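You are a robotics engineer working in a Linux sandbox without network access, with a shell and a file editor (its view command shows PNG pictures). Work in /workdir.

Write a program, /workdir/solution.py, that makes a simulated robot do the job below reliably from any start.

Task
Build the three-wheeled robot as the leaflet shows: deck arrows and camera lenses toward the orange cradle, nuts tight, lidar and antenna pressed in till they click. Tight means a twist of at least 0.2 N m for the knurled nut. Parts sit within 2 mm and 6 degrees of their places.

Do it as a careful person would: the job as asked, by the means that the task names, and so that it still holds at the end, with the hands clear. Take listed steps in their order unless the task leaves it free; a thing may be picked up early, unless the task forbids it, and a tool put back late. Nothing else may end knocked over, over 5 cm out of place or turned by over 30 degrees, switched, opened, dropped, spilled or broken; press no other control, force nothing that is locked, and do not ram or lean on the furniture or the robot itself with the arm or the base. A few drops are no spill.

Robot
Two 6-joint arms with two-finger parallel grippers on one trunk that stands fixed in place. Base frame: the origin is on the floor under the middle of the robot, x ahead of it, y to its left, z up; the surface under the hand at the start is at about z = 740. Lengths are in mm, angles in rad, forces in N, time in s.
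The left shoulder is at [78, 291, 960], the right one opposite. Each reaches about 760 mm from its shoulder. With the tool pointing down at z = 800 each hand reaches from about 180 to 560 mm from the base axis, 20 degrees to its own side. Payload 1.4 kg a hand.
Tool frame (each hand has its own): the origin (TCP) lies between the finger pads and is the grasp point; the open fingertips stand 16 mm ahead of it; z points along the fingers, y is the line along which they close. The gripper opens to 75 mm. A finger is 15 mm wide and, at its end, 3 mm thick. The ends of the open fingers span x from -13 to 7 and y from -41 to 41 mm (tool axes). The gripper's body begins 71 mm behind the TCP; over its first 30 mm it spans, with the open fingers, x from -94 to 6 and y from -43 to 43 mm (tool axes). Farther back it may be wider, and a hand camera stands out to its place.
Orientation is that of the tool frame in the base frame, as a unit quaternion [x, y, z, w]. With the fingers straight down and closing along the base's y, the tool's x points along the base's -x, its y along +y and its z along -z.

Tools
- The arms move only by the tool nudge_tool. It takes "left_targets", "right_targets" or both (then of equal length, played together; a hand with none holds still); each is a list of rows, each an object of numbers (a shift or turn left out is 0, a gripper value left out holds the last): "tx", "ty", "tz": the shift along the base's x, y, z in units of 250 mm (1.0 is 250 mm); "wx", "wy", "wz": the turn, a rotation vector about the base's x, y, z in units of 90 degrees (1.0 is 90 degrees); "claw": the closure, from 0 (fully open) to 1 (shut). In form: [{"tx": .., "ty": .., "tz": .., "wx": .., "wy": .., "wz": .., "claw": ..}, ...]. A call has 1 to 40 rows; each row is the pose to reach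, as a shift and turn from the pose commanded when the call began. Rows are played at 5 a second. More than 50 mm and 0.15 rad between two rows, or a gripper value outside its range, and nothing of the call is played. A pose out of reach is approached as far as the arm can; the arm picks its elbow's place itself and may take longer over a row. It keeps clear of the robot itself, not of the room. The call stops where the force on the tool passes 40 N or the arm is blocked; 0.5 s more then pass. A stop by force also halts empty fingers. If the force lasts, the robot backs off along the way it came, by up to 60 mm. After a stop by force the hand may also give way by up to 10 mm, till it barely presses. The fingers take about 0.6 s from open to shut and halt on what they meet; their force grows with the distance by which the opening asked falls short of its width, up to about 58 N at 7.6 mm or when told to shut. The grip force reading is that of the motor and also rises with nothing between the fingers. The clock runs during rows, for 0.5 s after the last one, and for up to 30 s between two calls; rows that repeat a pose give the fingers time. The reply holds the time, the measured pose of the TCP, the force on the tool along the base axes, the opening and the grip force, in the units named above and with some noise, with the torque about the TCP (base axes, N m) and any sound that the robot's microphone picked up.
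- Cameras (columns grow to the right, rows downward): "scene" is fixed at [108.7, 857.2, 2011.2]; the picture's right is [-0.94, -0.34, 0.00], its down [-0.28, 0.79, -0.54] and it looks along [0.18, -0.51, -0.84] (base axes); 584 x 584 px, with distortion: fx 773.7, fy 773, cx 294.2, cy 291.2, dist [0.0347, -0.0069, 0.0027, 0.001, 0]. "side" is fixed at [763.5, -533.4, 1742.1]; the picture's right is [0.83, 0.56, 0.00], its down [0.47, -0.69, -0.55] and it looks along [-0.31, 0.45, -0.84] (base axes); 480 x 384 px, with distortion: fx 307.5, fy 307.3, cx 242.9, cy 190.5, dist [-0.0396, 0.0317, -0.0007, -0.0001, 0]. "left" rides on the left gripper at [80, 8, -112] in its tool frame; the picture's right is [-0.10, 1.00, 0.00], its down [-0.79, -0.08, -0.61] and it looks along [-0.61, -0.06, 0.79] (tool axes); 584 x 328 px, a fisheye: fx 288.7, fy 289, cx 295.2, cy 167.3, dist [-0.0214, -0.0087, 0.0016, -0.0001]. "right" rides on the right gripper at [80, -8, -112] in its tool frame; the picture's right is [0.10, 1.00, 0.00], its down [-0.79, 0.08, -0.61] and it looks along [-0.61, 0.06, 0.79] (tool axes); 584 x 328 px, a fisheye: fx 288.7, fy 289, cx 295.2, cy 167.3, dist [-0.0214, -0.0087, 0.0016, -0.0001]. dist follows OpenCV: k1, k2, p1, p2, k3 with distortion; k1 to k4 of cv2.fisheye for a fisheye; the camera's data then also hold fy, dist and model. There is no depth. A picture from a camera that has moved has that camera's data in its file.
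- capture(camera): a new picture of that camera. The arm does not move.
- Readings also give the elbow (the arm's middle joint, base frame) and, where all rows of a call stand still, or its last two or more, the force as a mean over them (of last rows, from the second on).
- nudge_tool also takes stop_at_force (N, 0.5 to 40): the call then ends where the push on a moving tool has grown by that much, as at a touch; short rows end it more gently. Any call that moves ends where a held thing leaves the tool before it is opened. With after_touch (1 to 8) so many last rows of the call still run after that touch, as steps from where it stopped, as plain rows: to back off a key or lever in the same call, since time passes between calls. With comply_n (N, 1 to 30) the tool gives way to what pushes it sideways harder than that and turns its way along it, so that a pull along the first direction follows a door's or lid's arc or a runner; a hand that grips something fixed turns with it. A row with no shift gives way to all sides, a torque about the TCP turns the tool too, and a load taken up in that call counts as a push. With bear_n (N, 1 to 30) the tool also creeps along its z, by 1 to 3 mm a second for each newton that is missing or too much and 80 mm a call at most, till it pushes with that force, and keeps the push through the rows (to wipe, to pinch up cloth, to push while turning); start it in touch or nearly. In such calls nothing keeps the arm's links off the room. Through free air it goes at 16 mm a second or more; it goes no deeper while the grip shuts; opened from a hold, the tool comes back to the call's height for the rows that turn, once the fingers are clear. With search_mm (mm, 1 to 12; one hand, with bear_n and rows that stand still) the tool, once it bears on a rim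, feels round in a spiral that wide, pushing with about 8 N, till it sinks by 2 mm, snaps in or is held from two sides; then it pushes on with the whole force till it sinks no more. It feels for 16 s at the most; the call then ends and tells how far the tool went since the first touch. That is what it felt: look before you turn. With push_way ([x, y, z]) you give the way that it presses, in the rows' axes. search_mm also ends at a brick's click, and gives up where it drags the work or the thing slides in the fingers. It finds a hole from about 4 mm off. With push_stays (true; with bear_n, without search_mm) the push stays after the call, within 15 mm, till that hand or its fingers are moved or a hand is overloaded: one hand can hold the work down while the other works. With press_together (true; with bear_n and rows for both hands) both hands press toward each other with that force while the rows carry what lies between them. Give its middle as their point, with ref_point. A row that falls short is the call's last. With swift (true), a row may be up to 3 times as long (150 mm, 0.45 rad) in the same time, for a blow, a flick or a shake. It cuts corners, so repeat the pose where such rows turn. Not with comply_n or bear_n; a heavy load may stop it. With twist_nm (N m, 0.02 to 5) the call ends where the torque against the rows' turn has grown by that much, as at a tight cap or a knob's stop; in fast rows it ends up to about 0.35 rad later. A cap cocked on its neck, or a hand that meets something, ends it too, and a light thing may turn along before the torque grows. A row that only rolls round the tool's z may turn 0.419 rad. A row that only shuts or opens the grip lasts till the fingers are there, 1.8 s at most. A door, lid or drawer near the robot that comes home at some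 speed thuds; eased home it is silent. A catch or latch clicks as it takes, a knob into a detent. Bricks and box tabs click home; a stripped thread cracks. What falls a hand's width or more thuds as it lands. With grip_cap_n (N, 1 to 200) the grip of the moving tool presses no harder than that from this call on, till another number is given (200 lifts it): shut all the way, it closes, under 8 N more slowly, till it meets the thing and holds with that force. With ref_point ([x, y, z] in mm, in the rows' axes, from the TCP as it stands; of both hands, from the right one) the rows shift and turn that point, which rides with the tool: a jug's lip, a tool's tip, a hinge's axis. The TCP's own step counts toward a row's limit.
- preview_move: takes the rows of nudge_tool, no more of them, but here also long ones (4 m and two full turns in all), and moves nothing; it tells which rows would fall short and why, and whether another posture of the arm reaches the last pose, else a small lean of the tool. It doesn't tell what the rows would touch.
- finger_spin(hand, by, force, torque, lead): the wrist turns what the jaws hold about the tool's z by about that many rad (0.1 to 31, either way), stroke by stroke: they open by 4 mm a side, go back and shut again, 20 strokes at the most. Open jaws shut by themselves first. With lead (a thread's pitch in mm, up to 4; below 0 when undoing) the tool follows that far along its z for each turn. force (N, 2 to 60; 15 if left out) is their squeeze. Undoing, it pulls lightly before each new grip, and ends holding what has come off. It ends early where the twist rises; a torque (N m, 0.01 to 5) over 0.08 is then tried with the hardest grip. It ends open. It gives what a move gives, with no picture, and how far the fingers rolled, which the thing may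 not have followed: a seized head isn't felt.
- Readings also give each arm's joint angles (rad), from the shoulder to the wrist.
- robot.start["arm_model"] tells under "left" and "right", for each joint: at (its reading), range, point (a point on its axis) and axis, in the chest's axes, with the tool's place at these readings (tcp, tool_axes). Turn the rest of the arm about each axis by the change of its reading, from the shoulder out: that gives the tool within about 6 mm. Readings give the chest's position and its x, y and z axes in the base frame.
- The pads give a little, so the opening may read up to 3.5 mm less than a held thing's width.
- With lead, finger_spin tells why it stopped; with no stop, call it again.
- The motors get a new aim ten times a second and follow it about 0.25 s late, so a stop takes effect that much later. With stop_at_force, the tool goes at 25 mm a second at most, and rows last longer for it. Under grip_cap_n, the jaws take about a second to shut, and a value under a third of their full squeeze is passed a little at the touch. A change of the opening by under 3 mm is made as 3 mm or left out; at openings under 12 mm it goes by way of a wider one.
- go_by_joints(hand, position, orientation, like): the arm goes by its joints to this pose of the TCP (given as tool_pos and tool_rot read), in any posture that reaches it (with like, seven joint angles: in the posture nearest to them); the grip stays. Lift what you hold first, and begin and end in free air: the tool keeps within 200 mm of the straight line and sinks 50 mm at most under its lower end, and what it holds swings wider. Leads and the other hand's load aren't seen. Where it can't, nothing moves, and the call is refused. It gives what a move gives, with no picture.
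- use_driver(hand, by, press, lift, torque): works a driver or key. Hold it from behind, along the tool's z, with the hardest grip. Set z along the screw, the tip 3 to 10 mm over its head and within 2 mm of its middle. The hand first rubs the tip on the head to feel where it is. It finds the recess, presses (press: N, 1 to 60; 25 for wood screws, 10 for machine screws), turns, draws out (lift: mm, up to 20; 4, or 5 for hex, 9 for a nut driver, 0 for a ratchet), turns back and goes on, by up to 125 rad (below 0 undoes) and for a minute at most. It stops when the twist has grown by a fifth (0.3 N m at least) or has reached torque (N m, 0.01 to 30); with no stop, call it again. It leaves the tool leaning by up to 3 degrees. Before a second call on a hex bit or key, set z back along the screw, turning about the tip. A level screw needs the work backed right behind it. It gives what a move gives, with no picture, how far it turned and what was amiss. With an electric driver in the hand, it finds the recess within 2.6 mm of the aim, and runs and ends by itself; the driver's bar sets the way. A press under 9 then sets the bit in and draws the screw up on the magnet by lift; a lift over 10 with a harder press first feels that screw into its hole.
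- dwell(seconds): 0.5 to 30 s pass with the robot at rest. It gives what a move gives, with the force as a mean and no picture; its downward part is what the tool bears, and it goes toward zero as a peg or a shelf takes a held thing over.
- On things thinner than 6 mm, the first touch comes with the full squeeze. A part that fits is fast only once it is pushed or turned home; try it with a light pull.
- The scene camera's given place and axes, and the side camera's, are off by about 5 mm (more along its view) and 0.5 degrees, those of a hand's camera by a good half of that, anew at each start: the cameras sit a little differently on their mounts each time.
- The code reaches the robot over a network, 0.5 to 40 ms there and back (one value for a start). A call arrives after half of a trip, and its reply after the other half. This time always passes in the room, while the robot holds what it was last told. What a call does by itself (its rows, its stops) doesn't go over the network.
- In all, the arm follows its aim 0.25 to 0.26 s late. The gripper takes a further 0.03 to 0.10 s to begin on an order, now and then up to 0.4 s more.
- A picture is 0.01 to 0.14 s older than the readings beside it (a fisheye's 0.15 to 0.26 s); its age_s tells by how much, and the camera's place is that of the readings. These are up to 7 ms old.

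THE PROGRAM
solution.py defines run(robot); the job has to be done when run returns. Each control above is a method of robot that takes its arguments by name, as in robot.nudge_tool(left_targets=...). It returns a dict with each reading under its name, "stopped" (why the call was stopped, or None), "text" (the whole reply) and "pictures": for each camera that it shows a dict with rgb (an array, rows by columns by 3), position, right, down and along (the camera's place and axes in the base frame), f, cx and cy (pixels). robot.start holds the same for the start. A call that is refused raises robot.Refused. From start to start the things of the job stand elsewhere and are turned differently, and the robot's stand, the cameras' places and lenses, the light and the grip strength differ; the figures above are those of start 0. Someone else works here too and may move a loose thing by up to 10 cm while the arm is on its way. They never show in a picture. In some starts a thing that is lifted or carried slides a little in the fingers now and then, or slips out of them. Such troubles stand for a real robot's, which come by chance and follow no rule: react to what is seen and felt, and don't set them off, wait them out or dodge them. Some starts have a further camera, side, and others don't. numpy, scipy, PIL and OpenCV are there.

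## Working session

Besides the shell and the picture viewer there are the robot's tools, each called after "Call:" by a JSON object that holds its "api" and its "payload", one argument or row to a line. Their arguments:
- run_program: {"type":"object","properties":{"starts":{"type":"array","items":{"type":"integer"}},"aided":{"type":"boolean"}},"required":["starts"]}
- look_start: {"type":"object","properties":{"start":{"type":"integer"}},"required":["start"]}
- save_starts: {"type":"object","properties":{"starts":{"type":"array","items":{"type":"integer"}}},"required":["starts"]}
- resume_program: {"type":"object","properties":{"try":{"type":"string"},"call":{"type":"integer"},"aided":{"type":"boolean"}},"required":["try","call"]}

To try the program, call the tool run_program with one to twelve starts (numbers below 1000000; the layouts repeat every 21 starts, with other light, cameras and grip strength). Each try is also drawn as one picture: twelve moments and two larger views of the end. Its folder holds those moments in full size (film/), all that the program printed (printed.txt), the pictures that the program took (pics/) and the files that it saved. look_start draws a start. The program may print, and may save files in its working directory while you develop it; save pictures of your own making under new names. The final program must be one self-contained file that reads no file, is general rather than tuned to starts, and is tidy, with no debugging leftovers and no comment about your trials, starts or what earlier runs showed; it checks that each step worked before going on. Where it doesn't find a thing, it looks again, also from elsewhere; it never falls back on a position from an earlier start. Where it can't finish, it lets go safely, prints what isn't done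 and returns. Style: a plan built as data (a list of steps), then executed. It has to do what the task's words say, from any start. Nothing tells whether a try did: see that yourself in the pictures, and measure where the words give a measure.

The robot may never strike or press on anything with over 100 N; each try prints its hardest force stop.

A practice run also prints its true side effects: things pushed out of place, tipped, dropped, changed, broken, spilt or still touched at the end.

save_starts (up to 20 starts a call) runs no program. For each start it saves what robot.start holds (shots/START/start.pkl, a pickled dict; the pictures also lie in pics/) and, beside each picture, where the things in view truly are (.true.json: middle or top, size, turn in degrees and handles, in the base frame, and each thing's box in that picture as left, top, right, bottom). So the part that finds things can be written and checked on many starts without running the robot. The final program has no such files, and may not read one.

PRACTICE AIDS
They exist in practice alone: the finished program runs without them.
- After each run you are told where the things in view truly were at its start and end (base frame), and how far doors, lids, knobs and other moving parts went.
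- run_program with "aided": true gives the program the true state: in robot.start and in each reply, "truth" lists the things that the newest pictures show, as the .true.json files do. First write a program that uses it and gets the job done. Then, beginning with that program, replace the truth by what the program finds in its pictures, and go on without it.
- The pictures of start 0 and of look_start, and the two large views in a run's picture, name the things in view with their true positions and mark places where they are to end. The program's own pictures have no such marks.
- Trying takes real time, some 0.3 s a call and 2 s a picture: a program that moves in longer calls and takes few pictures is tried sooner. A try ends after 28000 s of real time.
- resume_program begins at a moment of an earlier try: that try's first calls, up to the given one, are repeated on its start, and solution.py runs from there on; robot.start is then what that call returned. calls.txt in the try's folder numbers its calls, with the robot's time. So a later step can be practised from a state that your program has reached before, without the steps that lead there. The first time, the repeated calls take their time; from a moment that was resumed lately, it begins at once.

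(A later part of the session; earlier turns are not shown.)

```bash
cd /workdir; cat dev/build.py; cat dev/dv.py; cat tmp/ed.py; cat tmp/smoke.py
```

```text
#!/usr/bin/env python
"""build.py            -> final solution.py (no #dbg lines)
build.py MAIN.py [k=v] -> dev solution.py with tail and dev_main from MAIN.py"""
import sys,glob,re
src="\n\n".join(open(f).read().strip("\n")+"\n" for f in sorted(glob.glob('/workdir/src/*.py')))
if len(sys.argv)<2:
    src="".join(l for l in src.splitlines(True) if not l.rstrip().endswith('#dbg'))
else:
    src+=open('/workdir/dev/tail.py').read()+"\n"+open(sys.argv[1]).read()+"\n"+"".join(a+"\n" for a in sys.argv[2:])
compile(src,'solution.py','exec')
open('/workdir/solution.py','w').write(src); print('built',src.count("\n"),'lines')
import os; os.environ["OPENBLAS_NUM_THREADS"]="1"
import sys,pickle,glob,json,time,os
sys.path.insert(0,'/workdir/dev')
for f in sorted(glob.glob('/workdir/src/*.py'))+['/workdir/dev/tail.py']: exec(compile(open(f).read(),f,'exec'))
from base import runlog,pics,load,things,save
ECHO=True; SAVE=False
Builder=globals().get('Builder',Hands)
def rundir(run):
    a=str(run).split('_'); return glob.glob(f'/workdir/runs/{int(a[0]):03d}_'+('start'+a[1] if len(a)>1 else '*'))[0]
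def tape(run):
    L=pickle.load(open(rundir(run)+'/tape.pkl','rb'))
    for e in L:
        for p in e[2].get('pictures',{}).values(): p['rgb']=cv2.imdecode(np.frombuffer(p['rgb'],np.uint8),1)
    return L
def state(run,n): return thaw(open(f'{rundir(run)}/state_{n}.bin','rb').read())
class Replay:
    """feeds the recorded replies in order, whatever is asked"""
    class Refused(Exception): pass
    class End(BaseException): pass
    def __init__(s,L,i=0,stop=None): s.L=L; s.i=i; s.start=L[i][2]; s.stop=stop or len(L)-1
    def __getattr__(s,name):
        def call(**kw):
            if s.i>=s.stop: raise Replay.End()
            s.i+=1; e=s.L[s.i]
            assert e[0]==name and set(e[1])>={k for k in kw if 'targets' in k} and e[1].get('camera')==kw.get('camera'),(s.i,e[0],list(e[1]),name,list(kw))
            return e[2]
        return call
def rd(S,r):
    for h in HANDS:
        q=np.array(r[h+'_joint angles']); s=SIDE[h]; q=np.array([s*q[0],q[1],q[3],q[4],s*(q[5]-np.pi/2),s*q[6]])
        S.read(h,q,r[h+'_gripper_width'])
def draw(S,pic,bodies,sc=2,label=''):
    im=cv2.resize((255*(pic.rgb/255.)**.75).astype(np.uint8),None,fx=sc,fy=sc,interpolation=cv2.INTER_CUBIC)
    for b in bodies:
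        e=S.edges(pic,b,1500)
        if e is None: continue
        for p,t in zip(e.pixels,e.trust):
            x,y=np.round((p+.5)*sc-.5).astype(int); im[y:y+1+(sc>2),x:x+1+(sc>2)]=(0,255,0) if t>.9 else (255,0,255)
    cv2.putText(im,str(label),(4,14),0,.5,(255,255,0),1); return im
def sheet(ims,cols,path='/workdir/tmp/a.png'):
    H=max(i.shape[0] for i in ims);W=max(i.shape[1] for i in ims); m=np.zeros(((len(ims)+cols-1)//cols*H,cols*W,3),np.uint8)
    for k,i in enumerate(ims): m[k//cols*H:k//cols*H+i.shape[0],k%cols*W:k%cols*W+i.shape[1]]=i
    save(path,m)
def truthpose(t):
    n=t['name']; c=np.array(t['centre']); Y=turn('z',radians(t['yaw'])); P=pose(at=c)@Y
    if n=='drive unit': return 'drive',P@turn('y',-radians(min(t['tilt'],11.5)))@shift(6)
    if 'spacer' in n: return n.split()[0],P@turn('x',radians(t['tilt']))
    if 'deck' in n: return n.split()[0],P@turn('z',-np.pi/2)@shift(z=-t['size'][2]/2)
    k={'robot battery':'battery','robot computer':'computer','stereo camera':'stereo','knurled nut':'nut'}[n]
    return k,P@turn('z',-np.pi/2)@shift(z=-t['size'][2]/2)
CENTRES={0:(425,-20),4:(475,-70),6:(475,30)}
def centre(lay):
    if lay%21 in CENTRES: return CENTRES[lay%21]
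    c=[t['centre'] for t in things(lay%21) if t['name']=='upper deck'][0]; return c[0]-45,c[1]+235

def views(run):
    """yields (index, camera, picture data, last readings) and every reading in between via cb"""
    L=tape(run); return L
class Feed:
    """walks a tape: readings go into the rig, pictures are returned"""
    class Refused(Exception): pass
    def __init__(s,run,rig=None,i=0):
        s.L=tape(run); s.i=i; s.start=s.L[0][2]; s.rig=rig or Rig(s); s.S=s.rig.sight
    def next(s):
        while s.i+1<len(s.L):
            s.i+=1; n,kw,r,_=s.L[s.i]
            if n=='capture': return s.S.take(kw['camera'],r['pictures'][kw['camera']])
            if 'refused' not in r: s.rig.take_in(r)
def last_state(run):
    return state(run,max(int(f.split('_')[-1][:-4]) for f in glob.glob(rundir(run)+'/state_*.bin')))
def start_of(run): return int(rundir(run).split('start')[-1])
def sub(f,a,b):
    f='/workdir/src/'+f if '/' not in f else f
    s=open(f).read(); assert s.count(a)==1,(f,s.count(a),a); open(f,'w').write(s.replace(a,b))
def between(f,a,b,new):
    f='/workdir/src/'+f if '/' not in f else f
    s=open(f).read(); i=s.index(a); j=s.index(b,i) if b else len(s); open(f,'w').write(s[:i]+new+s[j:])
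exec(open('/workdir/dev/dv.py').read()); ECHO=False
import re
class Mock(Replay):
    """the tape as long as it fits, then an arm that follows its aims"""
    rig=None; off=0
    def __getattr__(s,name):
        def call(**kw):
            json.dumps(kw)
            if s.i+s.off>=s.stop: raise Replay.End()
            e=s.L[s.i+1]
            if not s.off and e[0]==name and e[1].get('camera')==kw.get('camera') and set(e[1])>={k for k in kw if 'targets' in k}:
                s.i+=1; return e[2]
            s.off+=1
            if name=='capture': return next(e[2] for e in s.L[s.i::-1] if e[1].get('camera')==kw['camera'])
            r=dict(s.rig.reply,stopped=None,text='')
            for h,arm in s.rig.arms.items():
                rows=kw.get(h+'_targets')
                if not rows: continue
                q=arm.aim-arm.friction.lag(arm.joints,np.sign(arm.aim-arm.reading)*(abs(arm.aim-arm.reading)>.02)); d=SIDE[h]; T=tool_at(h,q)
                r[h+'_joint angles']=[d*q[0],q[1],0,q[2],q[3],d*q[4]+np.pi/2,d*q[5]]; r[h+'_tool_pos']=list(T[:3,3]); r[h+'_tool_rot']=list(Rotation.from_matrix(T[:3,:3]).as_quat())
                for row in rows:
                    if 'claw' in row: r[h+'_gripper_width']=max(75*(1-row['claw']),arm.opening if arm.load else 0)
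            return r
        return call
if __name__=='__main__':
  B=None
  for run,n,k,span in [('051_19',90,18,130),('051_7',629,18,14),('051_8',1030,14,30),('051_7',1096,17,30),('051_6',884,7,40),('051_6',94,0,40)][int(sys.argv[1])::2]:
    L=tape(run); E=state(run,n); R=E.rig.robot=Mock(L,n,n+span); R.rig=E.rig; E.rig.troubles=(Trouble,)
    if B is None: B=Builder(E)
    B.eyes,B.rig,B.sight,B.planner.rig,B.planner.sight=E,E.rig,E.sight,E.rig,E.sight
    _NOTES.clear()
    try:
        if n==629: B.recover(PLAN[k])
        B.place(PLAN[k])
    except Replay.End: pass
    except Trouble as t: print('trouble',t)
    print(run,n,R.i,R.off,[l[6:70] for l in _NOTES if re.search('face|inspected|TROUBLE|set down|gripped|verify',l)][:8],flush=True)
```

```bash
cd /workdir; cat src/j_hands.py | head -330
```

```text
# ---------------------------------------------------------------- handling

WEIGHTS = {"drive": 1.4, "battery": 1.2, "lower": 0.9, "upper": 0.8, "lidar": 0.8,
           "computer": 0.5, "stereo": 0.5, "nut": 0.4}
# How far a part may have slid in the fingers: hardly, a little, much.
SLIDES = spread(0.5, 0.1, 0.5, 0.3, 1.2, 0.3), spread(2.5, 0.3, 2.5, 1.5, 5, 1.5), spread(7, 1, 7, 3, 18, 3)


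class Hands:
    """Picks parts up, sets them down and draws them nearer."""

    def __init__(self, eyes):
        self.eyes, self.rig, self.sight, self.planner = eyes, eyes.rig, eyes.sight, Planner(eyes.rig)

    def tool_for(self, body, frame):
        """The pose of the tool that puts the part that it holds at this frame."""
        return frame @ inverse(self.sight.belief.values[body])

    def spare(self, arm, body, tool, width, most):
        """The opening that leaves the fingers as much room beside the part as beside all else."""
        openings = np.minimum(width + 2 * np.arange(3.5, most + 0.1, 0.5), OPEN)
        postures = arm.joints_for(np.array([backed(tool, height) for height in (0, 12, 25)]))
        space = Space(arm, skip=[body])
        room = [min(space.gaps(arm.balls(postures, opening, loaded=False), floor=1).min() + 1.5, (opening - width) / 2)
                for opening in openings]
        return openings[np.argmax(room)]

    def overlap(self, body, tool):
        """How far the fingertips reach down beside the part."""
        skin = carry(self.sight.where(body), body.shape.skin)
        tips = carry(tool, [(-5, 0, 15), (7, 0, 15)])
        return skin[norm((skin - tips[0])[:, :2], axis=1) < 30, 2].max(initial=0) - tips[:, 2].min()

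    def reach(self, arm, body, grasp, width):
        """Brings the open fingers down beside the part; tells whether it stayed where it was meanwhile."""
        def goal():
            return self.sight.where(body) @ grasp

        opening = self.spare(arm, body, goal(), width, 8)
        travel(arm, arm.joints_for(backed(goal(), HOVER)), opening)
        if not self.eyes.check(self.eyes.shoot(arm.hand), body):
            return False
        spare = (opening - width) / 2
        weights = per(2, min(2, spare / 3), 3, 0.04, 0.06, 0.04) @ twist_axes(goal()).T
        above = np.clip(self.overlap(body, goal()) + 6, 10, HOVER - 8)
        arm.follow(arm.line(backed(goal(), above)), pace=20)
        if not self.eyes.check(self.eyes.shoot(arm.hand), body):
            return False
        arm.settle(backed(goal(), above), weights, 4)
        arm.follow(arm.line(goal(), 5), pace=10, touching=True)
        note("pick miss", twist_between(arm.tool, goal()) @ twist_axes(goal()) * np.repeat([1, 57.3], 3), "above", above, "opening", opening)  #dbg
        arm.settle(goal(), per(2.5, 2.5, 2.2, 0.05, 0.07, 0.05) @ twist_axes(goal()).T, 3, touching=True)
        if norm(twist_between(arm.tool, goal())[:3]) > 5.5:
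            raise Trouble(f"the fingers do not get down beside the {body.name}")
        return True

    def pick(self, body, move):
        """Grips the part; tells whether it stayed where it was till then."""
        arm = move.arm
        if not self.reach(arm, body, move.grasp, move.width):
            return False
        arm.relax()
        arm.grip(0)
        note("gripped", arm.opening, move.width, self.rig.reply[arm.hand + "_gripper_force"])  #dbg
        if not max(SHUT, move.width - 4.5) < arm.opening < move.width + 3.5:
            raise Trouble(f"the fingers do not hold the {body.name} as meant")
        self.sight.attach(body, arm.hand, move.grasp)
        arm.friction.weigh(WEIGHTS.get(body.kind, 0.2))
        return True

    def see(self, arm, cameras):
        """Measures the part that the hand holds with these cameras; it has slid only if that fits clearly better."""
        if arm.opening < SHUT:
            raise Trouble(f"the {arm.load.name} has slipped out of the fingers")
        sight, body, pictures, trials = self.sight, arm.load, [self.eyes.shoot(camera) for camera in cameras], []
        prior = sight.belief
        for doubt, order in itertools.product(SLIDES, itertools.permutations(pictures)):
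            sight.belief = prior.copy()
            sight.loosen_grip(body, doubt)
            shares = [sight.fit(picture, body, 0.42) for picture in order]
            slid = norm(carry(sight.belief.values[body] - prior.values[body], body.shape.corners), axis=1).mean()
            found = np.mean([max(share, 0.3) ** 3 for share in shares if share is not None] or [1]) ** (1 / 3)
            trials.append((found - min(slid / 60, 0.25), sight.belief))
            note("  see", shares, slid, trials[-1][0])  #dbg
            if trials[-1][0] > 0.78 + 0.08 * (len(cameras) == 1):
                break
        sight.belief = max(trials, key=lambda trial: trial[0])[1]

    def let_go(self, arm, rise, cov):
        body = arm.load
        opening = self.spare(arm, body, arm.tool, arm.opening, 5)
        arm.relax()
        self.sight.release(body, cov)
        arm.friction.weigh(0)
        arm.grip(opening)
        arm.rise(max(rise, self.overlap(body, arm.tool) + 8))

    def set_down(self, arm, frame):
        """Puts the part on the bench and sees where it stays; a drive unit may roll a little, a tilted part falls."""
        body = arm.load
        travel(arm, arm.joints_for(shift(z=HOVER) @ self.tool_for(body, frame)))
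        self.see(arm, [arm.hand])
        arm.follow(arm.line(shift(z=6) @ self.tool_for(body, frame)), pace=20)
        arm.follow(arm.line(shift(z=-4) @ self.tool_for(body, frame), 4), pace=5, touching=True)
        note("set down", twist_between(self.sight.where(body), frame) * np.repeat([1, 57.3], 3))  #dbg
        rolling = np.r_[23 * np.cross(frame[:3, 0], UP), frame[:3, 0]] * radians(14) * (body.kind == "drive")
        self.let_go(arm, HOVER, spread(2, 2, 2, 3, 3, 3) + np.outer(rolling, rolling))
        if abs(frame[2, :3]).max() > 0.95:
            self.eyes.check(self.eyes.shoot(arm.hand), body)
        else:
            self.eyes.keep(0)
            self.eyes.relocate([body])

    def pinch(self, body, arm, grasp, width, way):
        """Draws the part along this way by its nearest end."""
        if self.reach(arm, body, grasp, width):
            opening = arm.opening
            arm.relax()
            arm.grip(0)
            note("pinched", arm.opening, width)  #dbg
            if arm.opening > SHUT:
                arm.follow(arm.line(pose(at=way + 2 * UP) @ arm.tool), pace=15, touching=True)
                self.sight.nudge([body], way, np.zeros((6, 6)))
                arm.relax()
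            arm.grip(opening)
            arm.rise(HOVER)

    def paw(self, body, arm, rest, way):
        """Draws the part along this way under the light push of one finger."""
        travel(arm, arm.joints_for(shift(z=HOVER) @ self.sight.where(body) @ rest), PAW_OPENING)
        if self.eyes.check(self.eyes.shoot(arm.hand), body):
            tool, force = self.sight.where(body) @ rest, 1 + 3.5 * WEIGHTS.get(body.kind, 0.2)
            arm.follow(arm.line(shift(z=12) @ tool), pace=15)
            arm.settle(shift(z=10) @ tool, per(2.5, 2.5, 4, 0.1, 0.1, 0.1), 3)
            for goal in (tool, pose(at=way) @ tool):
                arm.follow(arm.line(shift(z=-3) @ goal, 6), pace=8, touching=True, push=force * arm.give(goal[:3, 3]))
                note("paw at", twist_between(goal, arm.tool)[:3], self.rig.reply[arm.hand + "_force"])  #dbg
            self.sight.nudge([body], way, np.zeros((6, 6)))
            arm.follow(arm.line(shift(z=HOVER) @ arm.tool), pace=15)

    def drag(self, body, whim):
        """Draws a part that no grasp reaches nearer over the bench, and finds it again."""
        if haul := self.planner.haul(body, whim):
            self.pinch(body, *haul)
        elif haul := self.planner.paw(body, whim):
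            self.paw(body, *haul)
        if body in self.sight.bodies:
            self.eyes.keep(0)
            self.eyes.relocate([body])
        if not haul:
            raise Trouble(f"no hand gets hold of the {body.name}")


# ---------------------------------------------------------------- seating

LEAD = 1 / (2 * np.pi)  # How far a nut goes down for each radian.
TIGHT = 0.29  # The twist aimed at, N m, with a margin for the joints' friction.
BIT = radians(18)  # The shortest stroke on a nut.
FORCES = (5, 11, 17, 23, 28, 32, 35)
SNUG, LOOSE = spread(0.8, 0.8, 0.6, 1.2, 1.2, 1.5), spread(1.5, 1.5, 4, 3, 3, 3)


def outline(half_x, half_y, z=0):
    return np.array([(x, y, z) for x in (-half_x, half_x) for y in (-half_y, half_y)])


def circle(radius, z=0, turns=ROUND):
    return carry(turns, [(-radius, 0, z)])[:, 0]


# The points with which a part meets its seat, and how much lower than the last the first of them is held on the way in.
# A part that goes over a stud leans the other way.
FEET = {"drive": (outline(13.5, 17.5, -14.5), 3.6), "battery": (outline(17.6, 35.5), 3.6),
        "computer": (outline(16.5, 27.6), 3.2), "stereo": (outline(11.5, 32.5), 3.2),
        "lidar": (circle(9), 1.2), "antenna": (circle(3.2, -8), 0.5),
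        "short": (circle(3, -15), -0.5), "long": (circle(3, -25), -0.5), "nut": (circle(3), -0.4),
        **{kind: (circle(STUD_OUT, 0, THIRDS), 2.0) for kind in DECKS}}


@dataclass
class Step:
    """One part and its seat, which is a frame on the base part.

    entry: how far above its seat the part begins to engage. drops: the heights at which it may be let go.
    finish: rest, centre, press, push or screw. catch: how deep it has to sink to count as started.
    """
    kind: str
    base: str
    frame: np.ndarray
    entry: float
    drops: tuple = (0,)
    finish: str = "rest"
    catch: float = 3.8

    @property
    def clicks(self):
        return self.finish in ("press", "push")

    def right(self, miss):
        """Whether a part this far from its seat counts as sitting in it. A click tells more of its height than a look."""
        return norm(miss[:2]) < 1.7 and -miss[2] < (3 if self.clicks else 1.7) and norm(miss[3:]) < radians(4.5)


class Fitter(Hands):
    """Gets the part that a hand holds into its seat, and checks that it sits there."""

    def seat_frame(self, step):
        return self.sight.where(self.eyes.parts(step.base)[0]) @ step.frame

    def wheel_way(self, step):
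        """The way to a drive unit's wheel, which hangs lower than its foot and has to pass outside the cradle."""
        return self.seat_frame(step)[:3, 0] * (step.kind == "drive")

    def seat_frames(self, step):
        """All frames at which the part may be let go, and their costs for each arm, which feels its way outward."""
        seat, turns, drops = self.seat_frame(step), KINDS[step.kind].turns, np.array(step.drops)
        outs = np.array([[arm.outward(seat[:3, 3])] for arm in self.rig.arms.values()])
        against = 40 * np.maximum(outs @ self.wheel_way(step) - 0.55, 0)
        return (shift(z=drops)[:, None] @ seat @ turns).reshape(-1, 4, 4), np.repeat(drops / 24, len(turns)) + against

    def miss(self, body, step):
        """The twist from the part to its seat, turns that don't matter aside."""
        frame, seat, turns = self.sight.where(body), self.seat_frame(step), KINDS[step.kind].turns
        if len(turns) < len(ROUND):
            return min((twist_between(frame, goal) for goal in seat @ turns), key=lambda twist: norm(twist[3:]))
        axis = frame[:3, 2] * (np.sign(frame[2, 2]) if len(turns) > len(ROUND) else 1)
        lean = np.cross(axis, seat[:3, 2])
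        return np.r_[seat[:3, 3] - frame[:3, 3], unit(lean) * np.arctan2(norm(lean), axis @ seat[:3, 2])]

    def aligned(self, body, step, height, twist=np.zeros(6)):
        """The tool's pose that holds the part square over its seat, this far up, but for a twist about its foot."""
        frame = self.sight.where(body)
        seat = shift(z=height) @ twisted(frame, self.miss(body, step))
        return self.tool_for(body, twisted(seat, twist_at(frame[:3, 3] - self.foot(body, step)) @ twist))

    def foot(self, body, step):
        return self.sight.where(body)[:3, 3] + UP * FEET[step.kind][0][0, 2]

    def height(self, body, step):
        return -self.miss(body, step)[2]

    def engaged(self, body, step, aside=4, depth=2):
        """Whether the part is at least this deep in its seat or on its stud."""
        miss = self.miss(body, step)
        return norm(miss[:2]) < aside and -4 < -miss[2] < step.entry - depth and norm(miss[3:]) < radians(10)

    def lean(self, step, way):
        """The turn that dips the part's leading corner, so that it finds the seat first and stops at its far wall."""
        feet, dip = FEET[step.kind]
        feet = (feet * (1, 1, 0)) @ self.seat_frame(step)[:3, :3].T
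        slope = np.linalg.pinv(feet)[:, (feet @ way).argmax()]
        return np.cross(UP, slope) * dip / np.ptp(feet @ slope)

    def watch(self, arm, step, way):
        """Brings the other hand to where it sees the seat from another side; gives the cameras to look with."""
        other = self.rig.other(arm)
        target = carry(self.seat_frame(step), (0, 0, step.entry + SHAPES[step.kind].corners[:, 2].min()))
        view = self.sight.where(self.eyes.album[-1])[:3, 2] * (1, 1, 0)
        space = Space.beside(other, way)
        for near, far in ((190, 330), (280, 440)):
            with suppress(Trouble):
                other.follow(Space.beside(other).route(space.viewpoint(target, near, far, 32, unlike=[unit(view)])))
                return arm.hand, other.hand
        return (arm.hand,)

    def approach(self, arm, step, cameras):
        """Brings the part just over its seat and a little short of it, moving outward last."""
        body, out = arm.load, arm.outward(self.seat_frame(step)[:3, 3])
        wheel = self.wheel_way(step)
        lean, level = self.lean(step, out - 3 * wheel), step.entry + abs(FEET[step.kind][1]) / 2 + 3

        def leaning(height, ahead):
            """The tool's pose at this height and this far out, with as much of the lean as the arm reaches."""
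            for share in (1, 0.6, 0.3, 0):
                farthest = self.aligned(body, step, level, np.r_[3 * out, share * lean])
                if np.isfinite(arm.strain(arm.joints_for(farthest))):
                    break
            offset = ahead * out + wheel * max(2 - ahead * out @ wheel, 0)
            return self.aligned(body, step, height, np.r_[offset, share * lean])

        for _ in range(3):
            arm.follow(arm.line(leaning(level + 5, -6)), pace=10)
            note("hover", self.state(arm, step))  #dbg
            if self.height(body, step) > level:
                break
        self.see(arm, cameras)
        goal = leaning(level, -2.5)
        arm.follow(arm.line(goal), pace=6)
        span = norm(FEET[step.kind][0][0, :2]) * (len(KINDS[step.kind].turns) < len(ROUND))
        weights = per(2, 0.025, 0.45) @ [(*np.cross(UP, out), 0, 0, 0), (0, 0, 0, *out), (0, 0, 0, 0, 0, span)]
        arm.settle(goal, weights @ twist_at(self.foot(body, step) - arm.tool[:3, 3]), 3, usable=(0, 4, 5))
        note("approach", self.state(arm, step), "lean", np.degrees(lean))  #dbg

    def state(self, arm, step):  #dbg
        m, out = self.miss(arm.load, step), arm.outward(self.seat_frame(step)[:3, 3])  #dbg
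        m = -twist_at(self.foot(arm.load, step) - self.sight.where(arm.load)[:3, 3]) @ m  #dbg
        return np.r_[m[:3] @ out, m[:3] @ np.cross(UP, out), m[2] - step.entry, np.degrees(m[3:])]  #dbg

    def rub(self, arm, step, level, depth, advance):
        """Rubs the part from side to side and outward under a light push, till it sinks this deep under its level."""
        body, foot = arm.load, self.foot(arm.load, step)
        out, slopes = arm.outward(foot), arm.jacobian(foot)
        side = np.cross(UP, out)
        ways = np.array([np.r_[out, 0, 0, 0], np.r_[side, 0, 0, 0], np.r_[UP, 0, 0, 0], np.r_[0, 0, 0, UP]]) @ slopes
        outward, across, about = np.zeros((3, 6))
        outward[1:3], across[0] = np.linalg.solve(ways[[0, 2], 1:3], (1, 0)), 1 / ways[1, 0]
        about[[0, 5]] = np.linalg.solve(ways[[1, 3]][:, [0, 5]], (0, 1)) * (step.kind in DECKS)

        def off():
            miss = twist_at(self.foot(body, step) - self.sight.where(body)[:3, 3]) @ self.miss(body, step)
            return -miss[:3] @ out, -miss[:3] @ side

        press, clicks = arm.friction.lag(arm.joints, 1)[1] + radians(0.45), self.rig.clicks
        aim = arm.reading + arm.friction.lag(arm.joints, np.array([0, 0, -0.8 * bool(advance), 0, 0, 0]))
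        aim += slopes[2] * -2 / 1000 / STIFFNESS - off()[1] * across
        swing, last, heights, outs = 7, off(), [self.height(body, step)], [-np.inf] * 8
        for count in range(24):
            aloft = bool(advance) and heights[-1] > level + 0.5
            if aloft and count > 3 and heights[-3] - heights[-1] < 0.5:
                level, aloft, press = heights[-1], False, press - radians(0.24)
            press += radians(0.12) * (aloft and count > 0)
            fall = np.clip(heights[-1] - level - 0.5, 0, 6) if aloft else 1.5 * (heights[-1] < step.entry - 1.8)
            aim[1] = arm.reading[1] + press + fall / -ways[2, 1]
            aim += outward * advance * (np.clip(-2.5 - last[0], 0, 2) + (not aloft))
            wiggle = (-1) ** (count // 2) * radians(2) * (not aloft)
            arm.send([aim + (-1) ** count * swing * across + wiggle * about], pace=4)
            now = off()
            heights.append(self.height(body, step))
            note("  rub", count, self.state(arm, step), "swing", swing, "lag", np.degrees(arm.aim - arm.reading))  #dbg
            if heights[-1] < level - depth or self.rig.clicks > clicks:
```

```bash
cd /workdir; sed -n 331,642p src/j_hands.py; cat src/k_plan.py
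```

```text
                return norm(now) < 5
            outs.append(-np.inf if aloft else now[0])
            if now[0] > 3 or now[0] < outs[-9] + 0.6 or not advance and count > 4:
                break
            swing, last = np.clip(swing + 0.4 * (5.5 - abs(now[1] - last[1])) * (count > 0), 4, 12), now
        return False

    def insert(self, arm, step, move):
        """Carries the part over its seat and gets it started there; gives the cameras that see this."""
        body, drop = arm.load, (move.target - self.seat_frame(step))[2, 3]
        way = arm.joints_for(shift(z=np.linspace(step.entry + 14 - drop, 0, 4)) @ self.tool_for(body, move.target))
        if not np.isfinite(way).all():
            raise Trouble(f"the {body.name} is not held so that it reaches its seat")
        travel(arm, way[0])
        self.see(arm, [arm.hand])
        cameras = self.watch(arm, step, way[1:])
        for _ in range(4):
            self.approach(arm, step, cameras)
            caught = self.rub(arm, step, step.entry, step.catch, 0.6)
            self.eyes.jostle(0.3, 0.5)
            if caught:
                return cameras
            self.see(arm, cameras)
            note("missed", self.state(arm, step))  #dbg
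            if self.engaged(body, step, 2.5, 0.2 if step.finish == "centre" else 2):
                return cameras
            arm.follow(arm.line(shift(z=step.entry + 8 - self.height(body, step)) @ arm.tool), pace=8, touching=True)
            self.see(arm, cameras)
        raise Trouble(f"the {body.name} does not go into its seat")

    def lower(self, arm, step, height, cameras):
        """Straightens the part and slides it down its seat to this height, in strides that grow as long as it follows.

        A spacer wedges on its stud if the soft wrist gives way, so for it the aims lead by a push straight down.
        """
        body, stalls = arm.load, 0
        stride, force, end = (4, 3, height - 1) if step.kind in SPACERS else (14, 0, height - 4)
        while stalls < 5:
            start, push = self.height(body, step), (force + 2 * stalls) * arm.give(self.foot(body, step))
            stride = min(stride, start - end)
            arm.follow(arm.line(self.aligned(body, step, start - stride), 6), pace=8, touching=True, push=push)
            now = self.height(body, step)
            note("down", self.state(arm, step), now, "to", height, "stride", stride, "lag", np.degrees(arm.aim - arm.reading))  #dbg
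            if now < height + 2.5:
                return
            if start - now > max(0.4 * stride, 1.5):
                stride = min(2 * stride, 30)
                continue
            stride, stalls = 8, stalls + 1
            if stalls % 2:
                self.rub(arm, step, now - 2.5, 0, 0)
            else:
                self.see(arm, cameras)

    def centre(self, arm, step, cameras, clicks):
        """Takes the part off the walls of its pocket, and presses it home if it sits tight, as the battery does."""
        body = arm.load
        self.see(arm, cameras)
        note("centre", self.miss(body, step) * np.repeat([1, 57.3], 3))  #dbg
        if not self.engaged(body, step):
            raise Trouble(f"the {body.name} rides on the rim of its pocket")
        tight = step.kind == "battery"
        high = tight or self.height(body, step) > 1.2
        if norm(self.miss(body, step)[:2]) > 1.1:
            weights = per(1.2, 1.2, 2.5, 0.04, 0.04, 0.04) @ twist_at(self.foot(body, step) - arm.tool[:3, 3])
            arm.settle(self.aligned(body, step, 1.8), weights, 6, touching=True)
            note("centred", self.miss(body, step) * np.repeat([1, 57.3], 3))  #dbg
        for forces in (FORCES[:4], FORCES[2:6]) if tight else (FORCES[:2], FORCES[1:4], FORCES[2:6]):
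            if high:
                self.press(arm, self.foot(body, step), clicks, forces)
                cameras = [arm.hand]
                self.see(arm, cameras)
                high = self.height(body, step) > (0.6 if tight else 1.5)
                note("pressed", self.miss(body, step) * np.repeat([1, 57.3], 3))  #dbg
        return cameras

    def press(self, arm, point, clicks, forces=FORCES):
        """Pushes straight down at this point, harder and harder, till there have been more than so many clicks."""
        park(self.rig.other(arm))
        push = arm.give(point)
        start = arm.reading + arm.friction.lag(arm.joints, np.sign(push) * (abs(push) > 2e-4))
        for force in forces:
            if self.rig.clicks == clicks:
                arm.send([start + push * force] * 2, pace=20)
                note("press", force, arm.tool[:3, 3], "F", self.rig.reply[arm.hand + "_force"], self.rig.reply[arm.hand + "_ft_torque"], "lag", np.degrees(arm.aim - arm.reading), self.rig.clicks - clicks)  #dbg
        arm.send([start], pace=35)

    def push(self, arm, body, clicks):
        """Presses on the part's top with the tips of the shut fingers."""
        arm.grip(0)
        top = carry(self.sight.where(body), (0, 0, body.shape.corners[:, 2].max()))
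        tool = pose(arm.tool[:3, :3], top) @ shift(-1, 0, -15)
        arm.follow(arm.line(shift(z=8) @ tool), pace=15)
        arm.follow(arm.line(shift(z=-4) @ tool, 4), pace=6, touching=True)
        self.press(arm, top, clicks)
        arm.rise(HOVER)

    def screw(self, body, step, whim):
        """Turns the nut down in strokes with a light grip, near the end bit by bit, and tightens it once it bears."""
        stroke = self.planner.stroke(body, self.seat_frame(step), whim)
        arm, span, angle, idle = stroke.arm, stroke.span, stroke.entry, [0.08]
        first = stroke.first  #dbg

        def tools(angles, opening):
            lifts = stroke.lift * (opening == NUT_FREE) * np.clip(np.array(angles) / BIT - 1.2, 0, 1)
            feet = pose(at=self.sight.where(body)[:3, 3]) @ shift(z=np.maximum(lifts - self.height(body, step), 0))
            return feet @ turn("z", -np.array(angles)) @ stroke.first

        def swing(end, opening):
            """Turns the hand round the nut to this angle; gives the twist that is felt there."""
            nonlocal angle
            angles, angle = np.linspace(angle, end, 40), end
            steps = abs(np.diff([angles / BIT, arm.joints_for(tools(angles, opening))[:, 2] / BEND])).max(0)
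            rows = np.r_[0, steps.cumsum() / 0.55]
            angles = np.interp(np.linspace(0, rows[-1], int(rows[-1] + 1.8)), rows, angles)
            arm.swing(arm.joints_for(tools(angles, opening)), opening)
            note("  swing", np.degrees(end), "h", self.height(body, step), "M", self.rig.reply[arm.hand + "_ft_torque"], arm.opening, self.rig.reply[arm.hand + "_gripper_force"], "lag", np.degrees(arm.aim - arm.reading), "off", twist_between(tools(end, opening), arm.tool)[:3] @ (turn("z", -end) @ pose(np.c_[np.cross(first[:3, 1], UP), first[:3, 1], UP]))[:3, :3])  #dbg
            if norm(twist_between(tools(end, opening), arm.tool)[:3]) > 11:
                raise Trouble(f"the fingers catch on something beside the {body.name}")
            return arm.read("ft_torque")[2]

        def probe(opening):
            """The twist after one short stroke. The soft arm and pads limit it, so that it cannot strip the thread."""
            swing(0, NUT_FREE)
            arm.grip(opening)
            return swing(BIT, opening)

        def tighten():
            """Tells whether the nut withstands the twist asked for, twice running, under a firmer and firmer grip."""
            empty, twists = probe(NUT_FREE), [0]
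            for squeeze in (4.5, 6, 8, 8, 8, 8):
                twists.append(probe(NUT_WIDTH - squeeze) - empty)
                note("tighten", twists[-1])  #dbg
                if min(twists[-2:]) > TIGHT or twists[-1] < 0.1:
                    break
            arm.relax()
            arm.grip(NUT_FREE)
            return np.mean(sorted(twists)[-2:]) > TIGHT - 0.04 and twists[-1] > 0.2

        park(self.rig.other(arm))
        note("stroke", arm.hand, np.degrees(span), "lift", stroke.lift, "lean", np.degrees(np.arccos(-first[2, 2])), np.degrees(arm.joints_for(tools([0, span], 0))).round().tolist())  #dbg
        if not self.reach(arm, body, inverse(self.sight.where(body)) @ tools(angle, NUT_FREE), NUT_WIDTH):
            raise Trouble(f"the {body.name} is not on its stud")
        bears = self.height(body, step) < 0.7
        for count in range(int(8.5 / LEAD / span) + 4):
            if bears and tighten():
                break
            swing(0, NUT_FREE)
            if count % 3 == 2:
                self.eyes.jostle(0.2, 0.4)
                self.sight.fit(self.eyes.shoot(arm.hand), body, 0.4)
                note("height", self.height(body, step))  #dbg
            bears = False
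            while angle < span - 0.1 and not bears:
                height = self.height(body, step)
                turned = min(max((height - 0.6) / LEAD, 2 * BIT), span - angle)
                twist = swing(angle + turned, NUT_WIDTH - 2.4)
                self.sight.nudge([body], -0.9 * LEAD * turned * UP, spread(0.01, 0.01, 0.1, 0.01, 0.01, 0.01))
                idle += [twist] * int(height > 1)
                bears = twist > np.median(idle) + 0.1 + 0.06 * (height > 2)
            bears |= self.height(body, step) < -0.9
        else:
            raise Trouble(f"the {body.name} does not get tight")
        arm.rise(HOVER)
        self.eyes.jostle(0.7, 1.5)
        self.verify(body, step, [arm.hand])

    def verify(self, body, step, cameras, height=0):
        """Checks by eye, if need be from more sides, that the part sits in its seat or this far up on it."""
        sight, eyes = self.sight, self.eyes
        seat = inverse(self.seat_frame(step)) @ shift(z=height) @ twisted(sight.where(body), self.miss(body, step))
        pictures, body.seated = [eyes.shoot(camera) for camera in cameras], False

        def trial(prior, doubt):
            """The belief, the share of edges found and the miss, when the part may be this far from its place."""
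            sight.belief = prior.copy()
            sight.tie(body, eyes.parts(step.base)[0], self.seat_frame(step) @ seat, doubt)
            areas = np.array([sight.presence(picture, body)[1] for picture in pictures])
            fits = [(sight.fit(pictures[k], body, 0.3), areas[k] ** 0.5) for k in np.argsort(-areas) if areas[k] > 170]
            shares, weights = np.array([fit for fit in fits if fit[0] is not None] or [(0, 1)]).T
            return sight.belief, np.average(shares, weights=weights), self.miss(body, step) + (0, 0, height, 0, 0, 0)

        for looks in range(3):
            if looks:
                pictures.append(eyes.look_again(carry(self.seat_frame(step), body.shape.middle), pictures, 40))
            prior = sight.belief
            snug, share, miss = trial(prior, SNUG)
            loose, best, far = trial(prior, (1 + looks) ** 2 * LOOSE)
            note("verify", share, miss * np.repeat([1, 57.3], 3), best, far * np.repeat([1, 57.3], 3))  #dbg
            if share > 0.42 and step.right(miss) and (share > best - 0.08 or step.right(far)):
                sight.belief, body.seated = snug, not height
                return
            sight.belief = prior
        sight.belief = loose
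        if best < 0.4:
            eyes.relocate([body])
        raise Trouble(f"the {body.name} does not sit right")


# ---------------------------------------------------------------- whole steps

class Builder(Fitter):
    """Carries out the steps of the plan, and gets over mishaps."""

    def candidates(self, step):
        """The loose parts of the step's kind, the nearest to the seat first."""
        bodies = [body for body in self.eyes.parts(step.kind) if not body.seated]
        if not bodies:
            self.eyes.survey()
            raise Trouble(f"the {KINDS[step.kind].name} was not to be seen")
        return sorted(bodies, key=lambda body: norm((self.sight.where(body) - self.seat_frame(step))[:3, 3]))

    def advance(self, step, clicks, whim):
        """Makes the next move toward the step's end; tells whether that is reached."""
        self.eyes.keep(0)
        self.eyes.hints = {step.kind: shift(z=np.arange(0, step.entry + 3, 3)) @ self.seat_frame(step)}
        bodies = self.candidates(step)
        for body in bodies:
            if body.doubtful and KINDS[step.kind].tumbles and (step.kind == "drive" or not self.engaged(body, step)):
                self.eyes.inspect(body)
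        body, engaged = bodies[0], self.engaged(bodies[0], step)
        if step.kind == "stereo" and not body.faced and abs(self.sight.where(body)[2, 2]) > 0.7:
            self.eyes.face(body)
            return False
        if engaged and step.finish == "screw":
            self.screw(body, step, whim)
            return True
        if engaged and step.right(self.miss(body, step)) and (not step.clicks or self.rig.clicks > clicks):
            self.verify(body, step, [])
            return True
        for body in bodies[:1] if engaged else bodies:
            if move := self.planner.plan(body, *self.seat_frames(step), step.entry + 14, whim):
                break
        else:
            self.drag(body, whim)
            return False
        note("move", move.arm.hand, move.width, move.final, move.target[:3, 3], np.degrees(move.arm.joints_for(self.sight.where(body) @ move.grasp)), np.degrees(move.arm.joints_for(move.target @ move.grasp)))  #dbg
        arm, cameras, drop = move.arm, [move.arm.hand], (move.target - self.seat_frame(step))[2, 3]
        body.doubtful = True
        if not self.pick(body, move):
            return False
        stuck = whim > 1 and step.entry < HOVER / 3 and not step.clicks
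        if stuck or not engaged:
            arm.rise(HOVER, pace=15)
            self.see(arm, [arm.hand])
            if not move.final:
                self.set_down(arm, move.target)
                body.doubtful = False
                return False
            cameras = self.insert(arm, step, move)
        if step.finish != "screw":
            self.lower(arm, step, drop, cameras)
        if step.finish == "centre":
            cameras = self.centre(arm, step, cameras, clicks)
        if step.finish == "press":
            self.press(arm, self.foot(body, step), clicks)
        self.let_go(arm, max(step.entry + 12 - drop, 30), np.zeros((6, 6)))
        if step.finish == "push" and self.rig.clicks == clicks:
            self.push(arm, body, clicks)
        if step.clicks:
            if self.rig.clicks == clicks:
                raise Trouble(f"the {body.name} does not click")
            cameras = [arm.hand]
        self.verify(body, step, cameras, drop * (step.finish == "screw"))
        if step.finish == "screw":
            self.screw(body, step, whim)
        return True

    def recover(self, step):
        """Leaves both hands empty and in free air, and every part's place known."""
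        for arm in sorted(self.rig.arms.values(), key=lambda arm: bool(arm.load)):
            body = arm.load
            arm.reset()
            if body:
                arm.grip(0)
            if body and arm.opening > SHUT and self.engaged(body, step):
                self.let_go(arm, step.entry + 12, spread(1, 1, 3, 2, 2, 2))
            elif body and arm.opening > SHUT:
                if Space(arm).clearance(arm.joints[None])[0] < 20:
                    arm.rise(HOVER, pace=15)
                self.see(arm, [arm.hand])
                self.set_down(arm, self.planner.spot_for(arm))
            elif body:
                self.sight.release(body, spread(3, 3, 3, 5, 5, 5))
                arm.friction.weigh(0)
                arm.rise(HOVER)
                self.eyes.keep(0)
                self.eyes.relocate([body])
            else:
                if Space(arm).clearance(arm.joints[None])[0] < 12:
                    arm.grip(min(arm.opening + 8, OPEN))
                    arm.rise(HOVER)
                with suppress(Trouble):
                    park(arm)

    def place(self, step):
        """Takes a part of the step's kind to its seat, if need be in several moves and after mishaps."""
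        clicks, mishaps, sound = self.rig.clicks, 0, True
        for moves in range(32):
            try:
                if not sound:
                    self.eyes.jostle(1.5, 2)
                    self.recover(step)
                sound = True
                if self.advance(step, clicks, min(mishaps + moves // 7, 3)):
                    return
            except self.rig.troubles as trouble:
                print(f"Trying again: {trouble}.")
                note("TROUBLE", trouble, "" if isinstance(trouble, Trouble) else traceback.format_exc())  #dbg
                mishaps, sound = mishaps + 1, False
                if mishaps > globals().get("MAX_MISHAPS", 99): break  #dbg
        raise Trouble(f"the {KINDS[step.kind].name} could not be fitted")
# ---------------------------------------------------------------- the job

PLAN = [
    *(Step("drive", "chassis", third @ shift(78, 0, 45), 11.4) for third in THIRDS),
    *(Step("short", "chassis", third @ shift(-STUD_OUT, 0, 45), 101, (0, 12, 24, 36)) for third in THIRDS),
    Step("lower", "chassis", shift(z=60), 71, (0, 10, 20)),
    Step("computer", "lower", shift(52.1, 0, 4), 7, finish="centre"),
    Step("battery", "lower", shift(-8.1, 0, 4), 12, finish="centre"),
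    *(Step("long", "chassis", third @ shift(-STUD_OUT, 0, 89), 67, (0, 12, 24, 36)) for third in THIRDS),
    Step("upper", "chassis", shift(z=114), 17),
    *(Step("nut", "chassis", third @ shift(-STUD_OUT, 0, 118), 13, (6.7,), "screw") for third in THIRDS),
    Step("antenna", "upper", shift(-30.2, 52, 12.6), 8, (2,), "press", 3),
    Step("lidar", "upper", shift(z=8.7), 8.3, (2,), "push", 3),
    Step("stereo", "upper", shift(57.9, 0, 4), 7, finish="centre"),
]


def run(robot):
    builder, todo = Builder(Eyes(Rig(robot))), list(PLAN)
    try:
        builder.eyes.calibrate()
        builder.eyes.survey()
        checkpoint(builder.eyes, "surveyed")  #dbg
        while todo:
            note("=== STEP", len(PLAN) - len(todo), todo[0].kind)  #dbg
            builder.place(todo[0])
            todo.pop(0)
            checkpoint(builder.eyes)  #dbg
    except builder.rig.troubles as trouble:
        print(f"Giving up: {trouble}.")
        note(traceback.format_exc())  #dbg
        with suppress(*builder.rig.troubles):
            builder.recover(todo[0])
    for arm in builder.rig.arms.values():
        with suppress(*builder.rig.troubles):
            park(arm)
    print("Not fitted: " + ", ".join(KINDS[step.kind].name for step in todo) if todo else "The robot is built.")
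```

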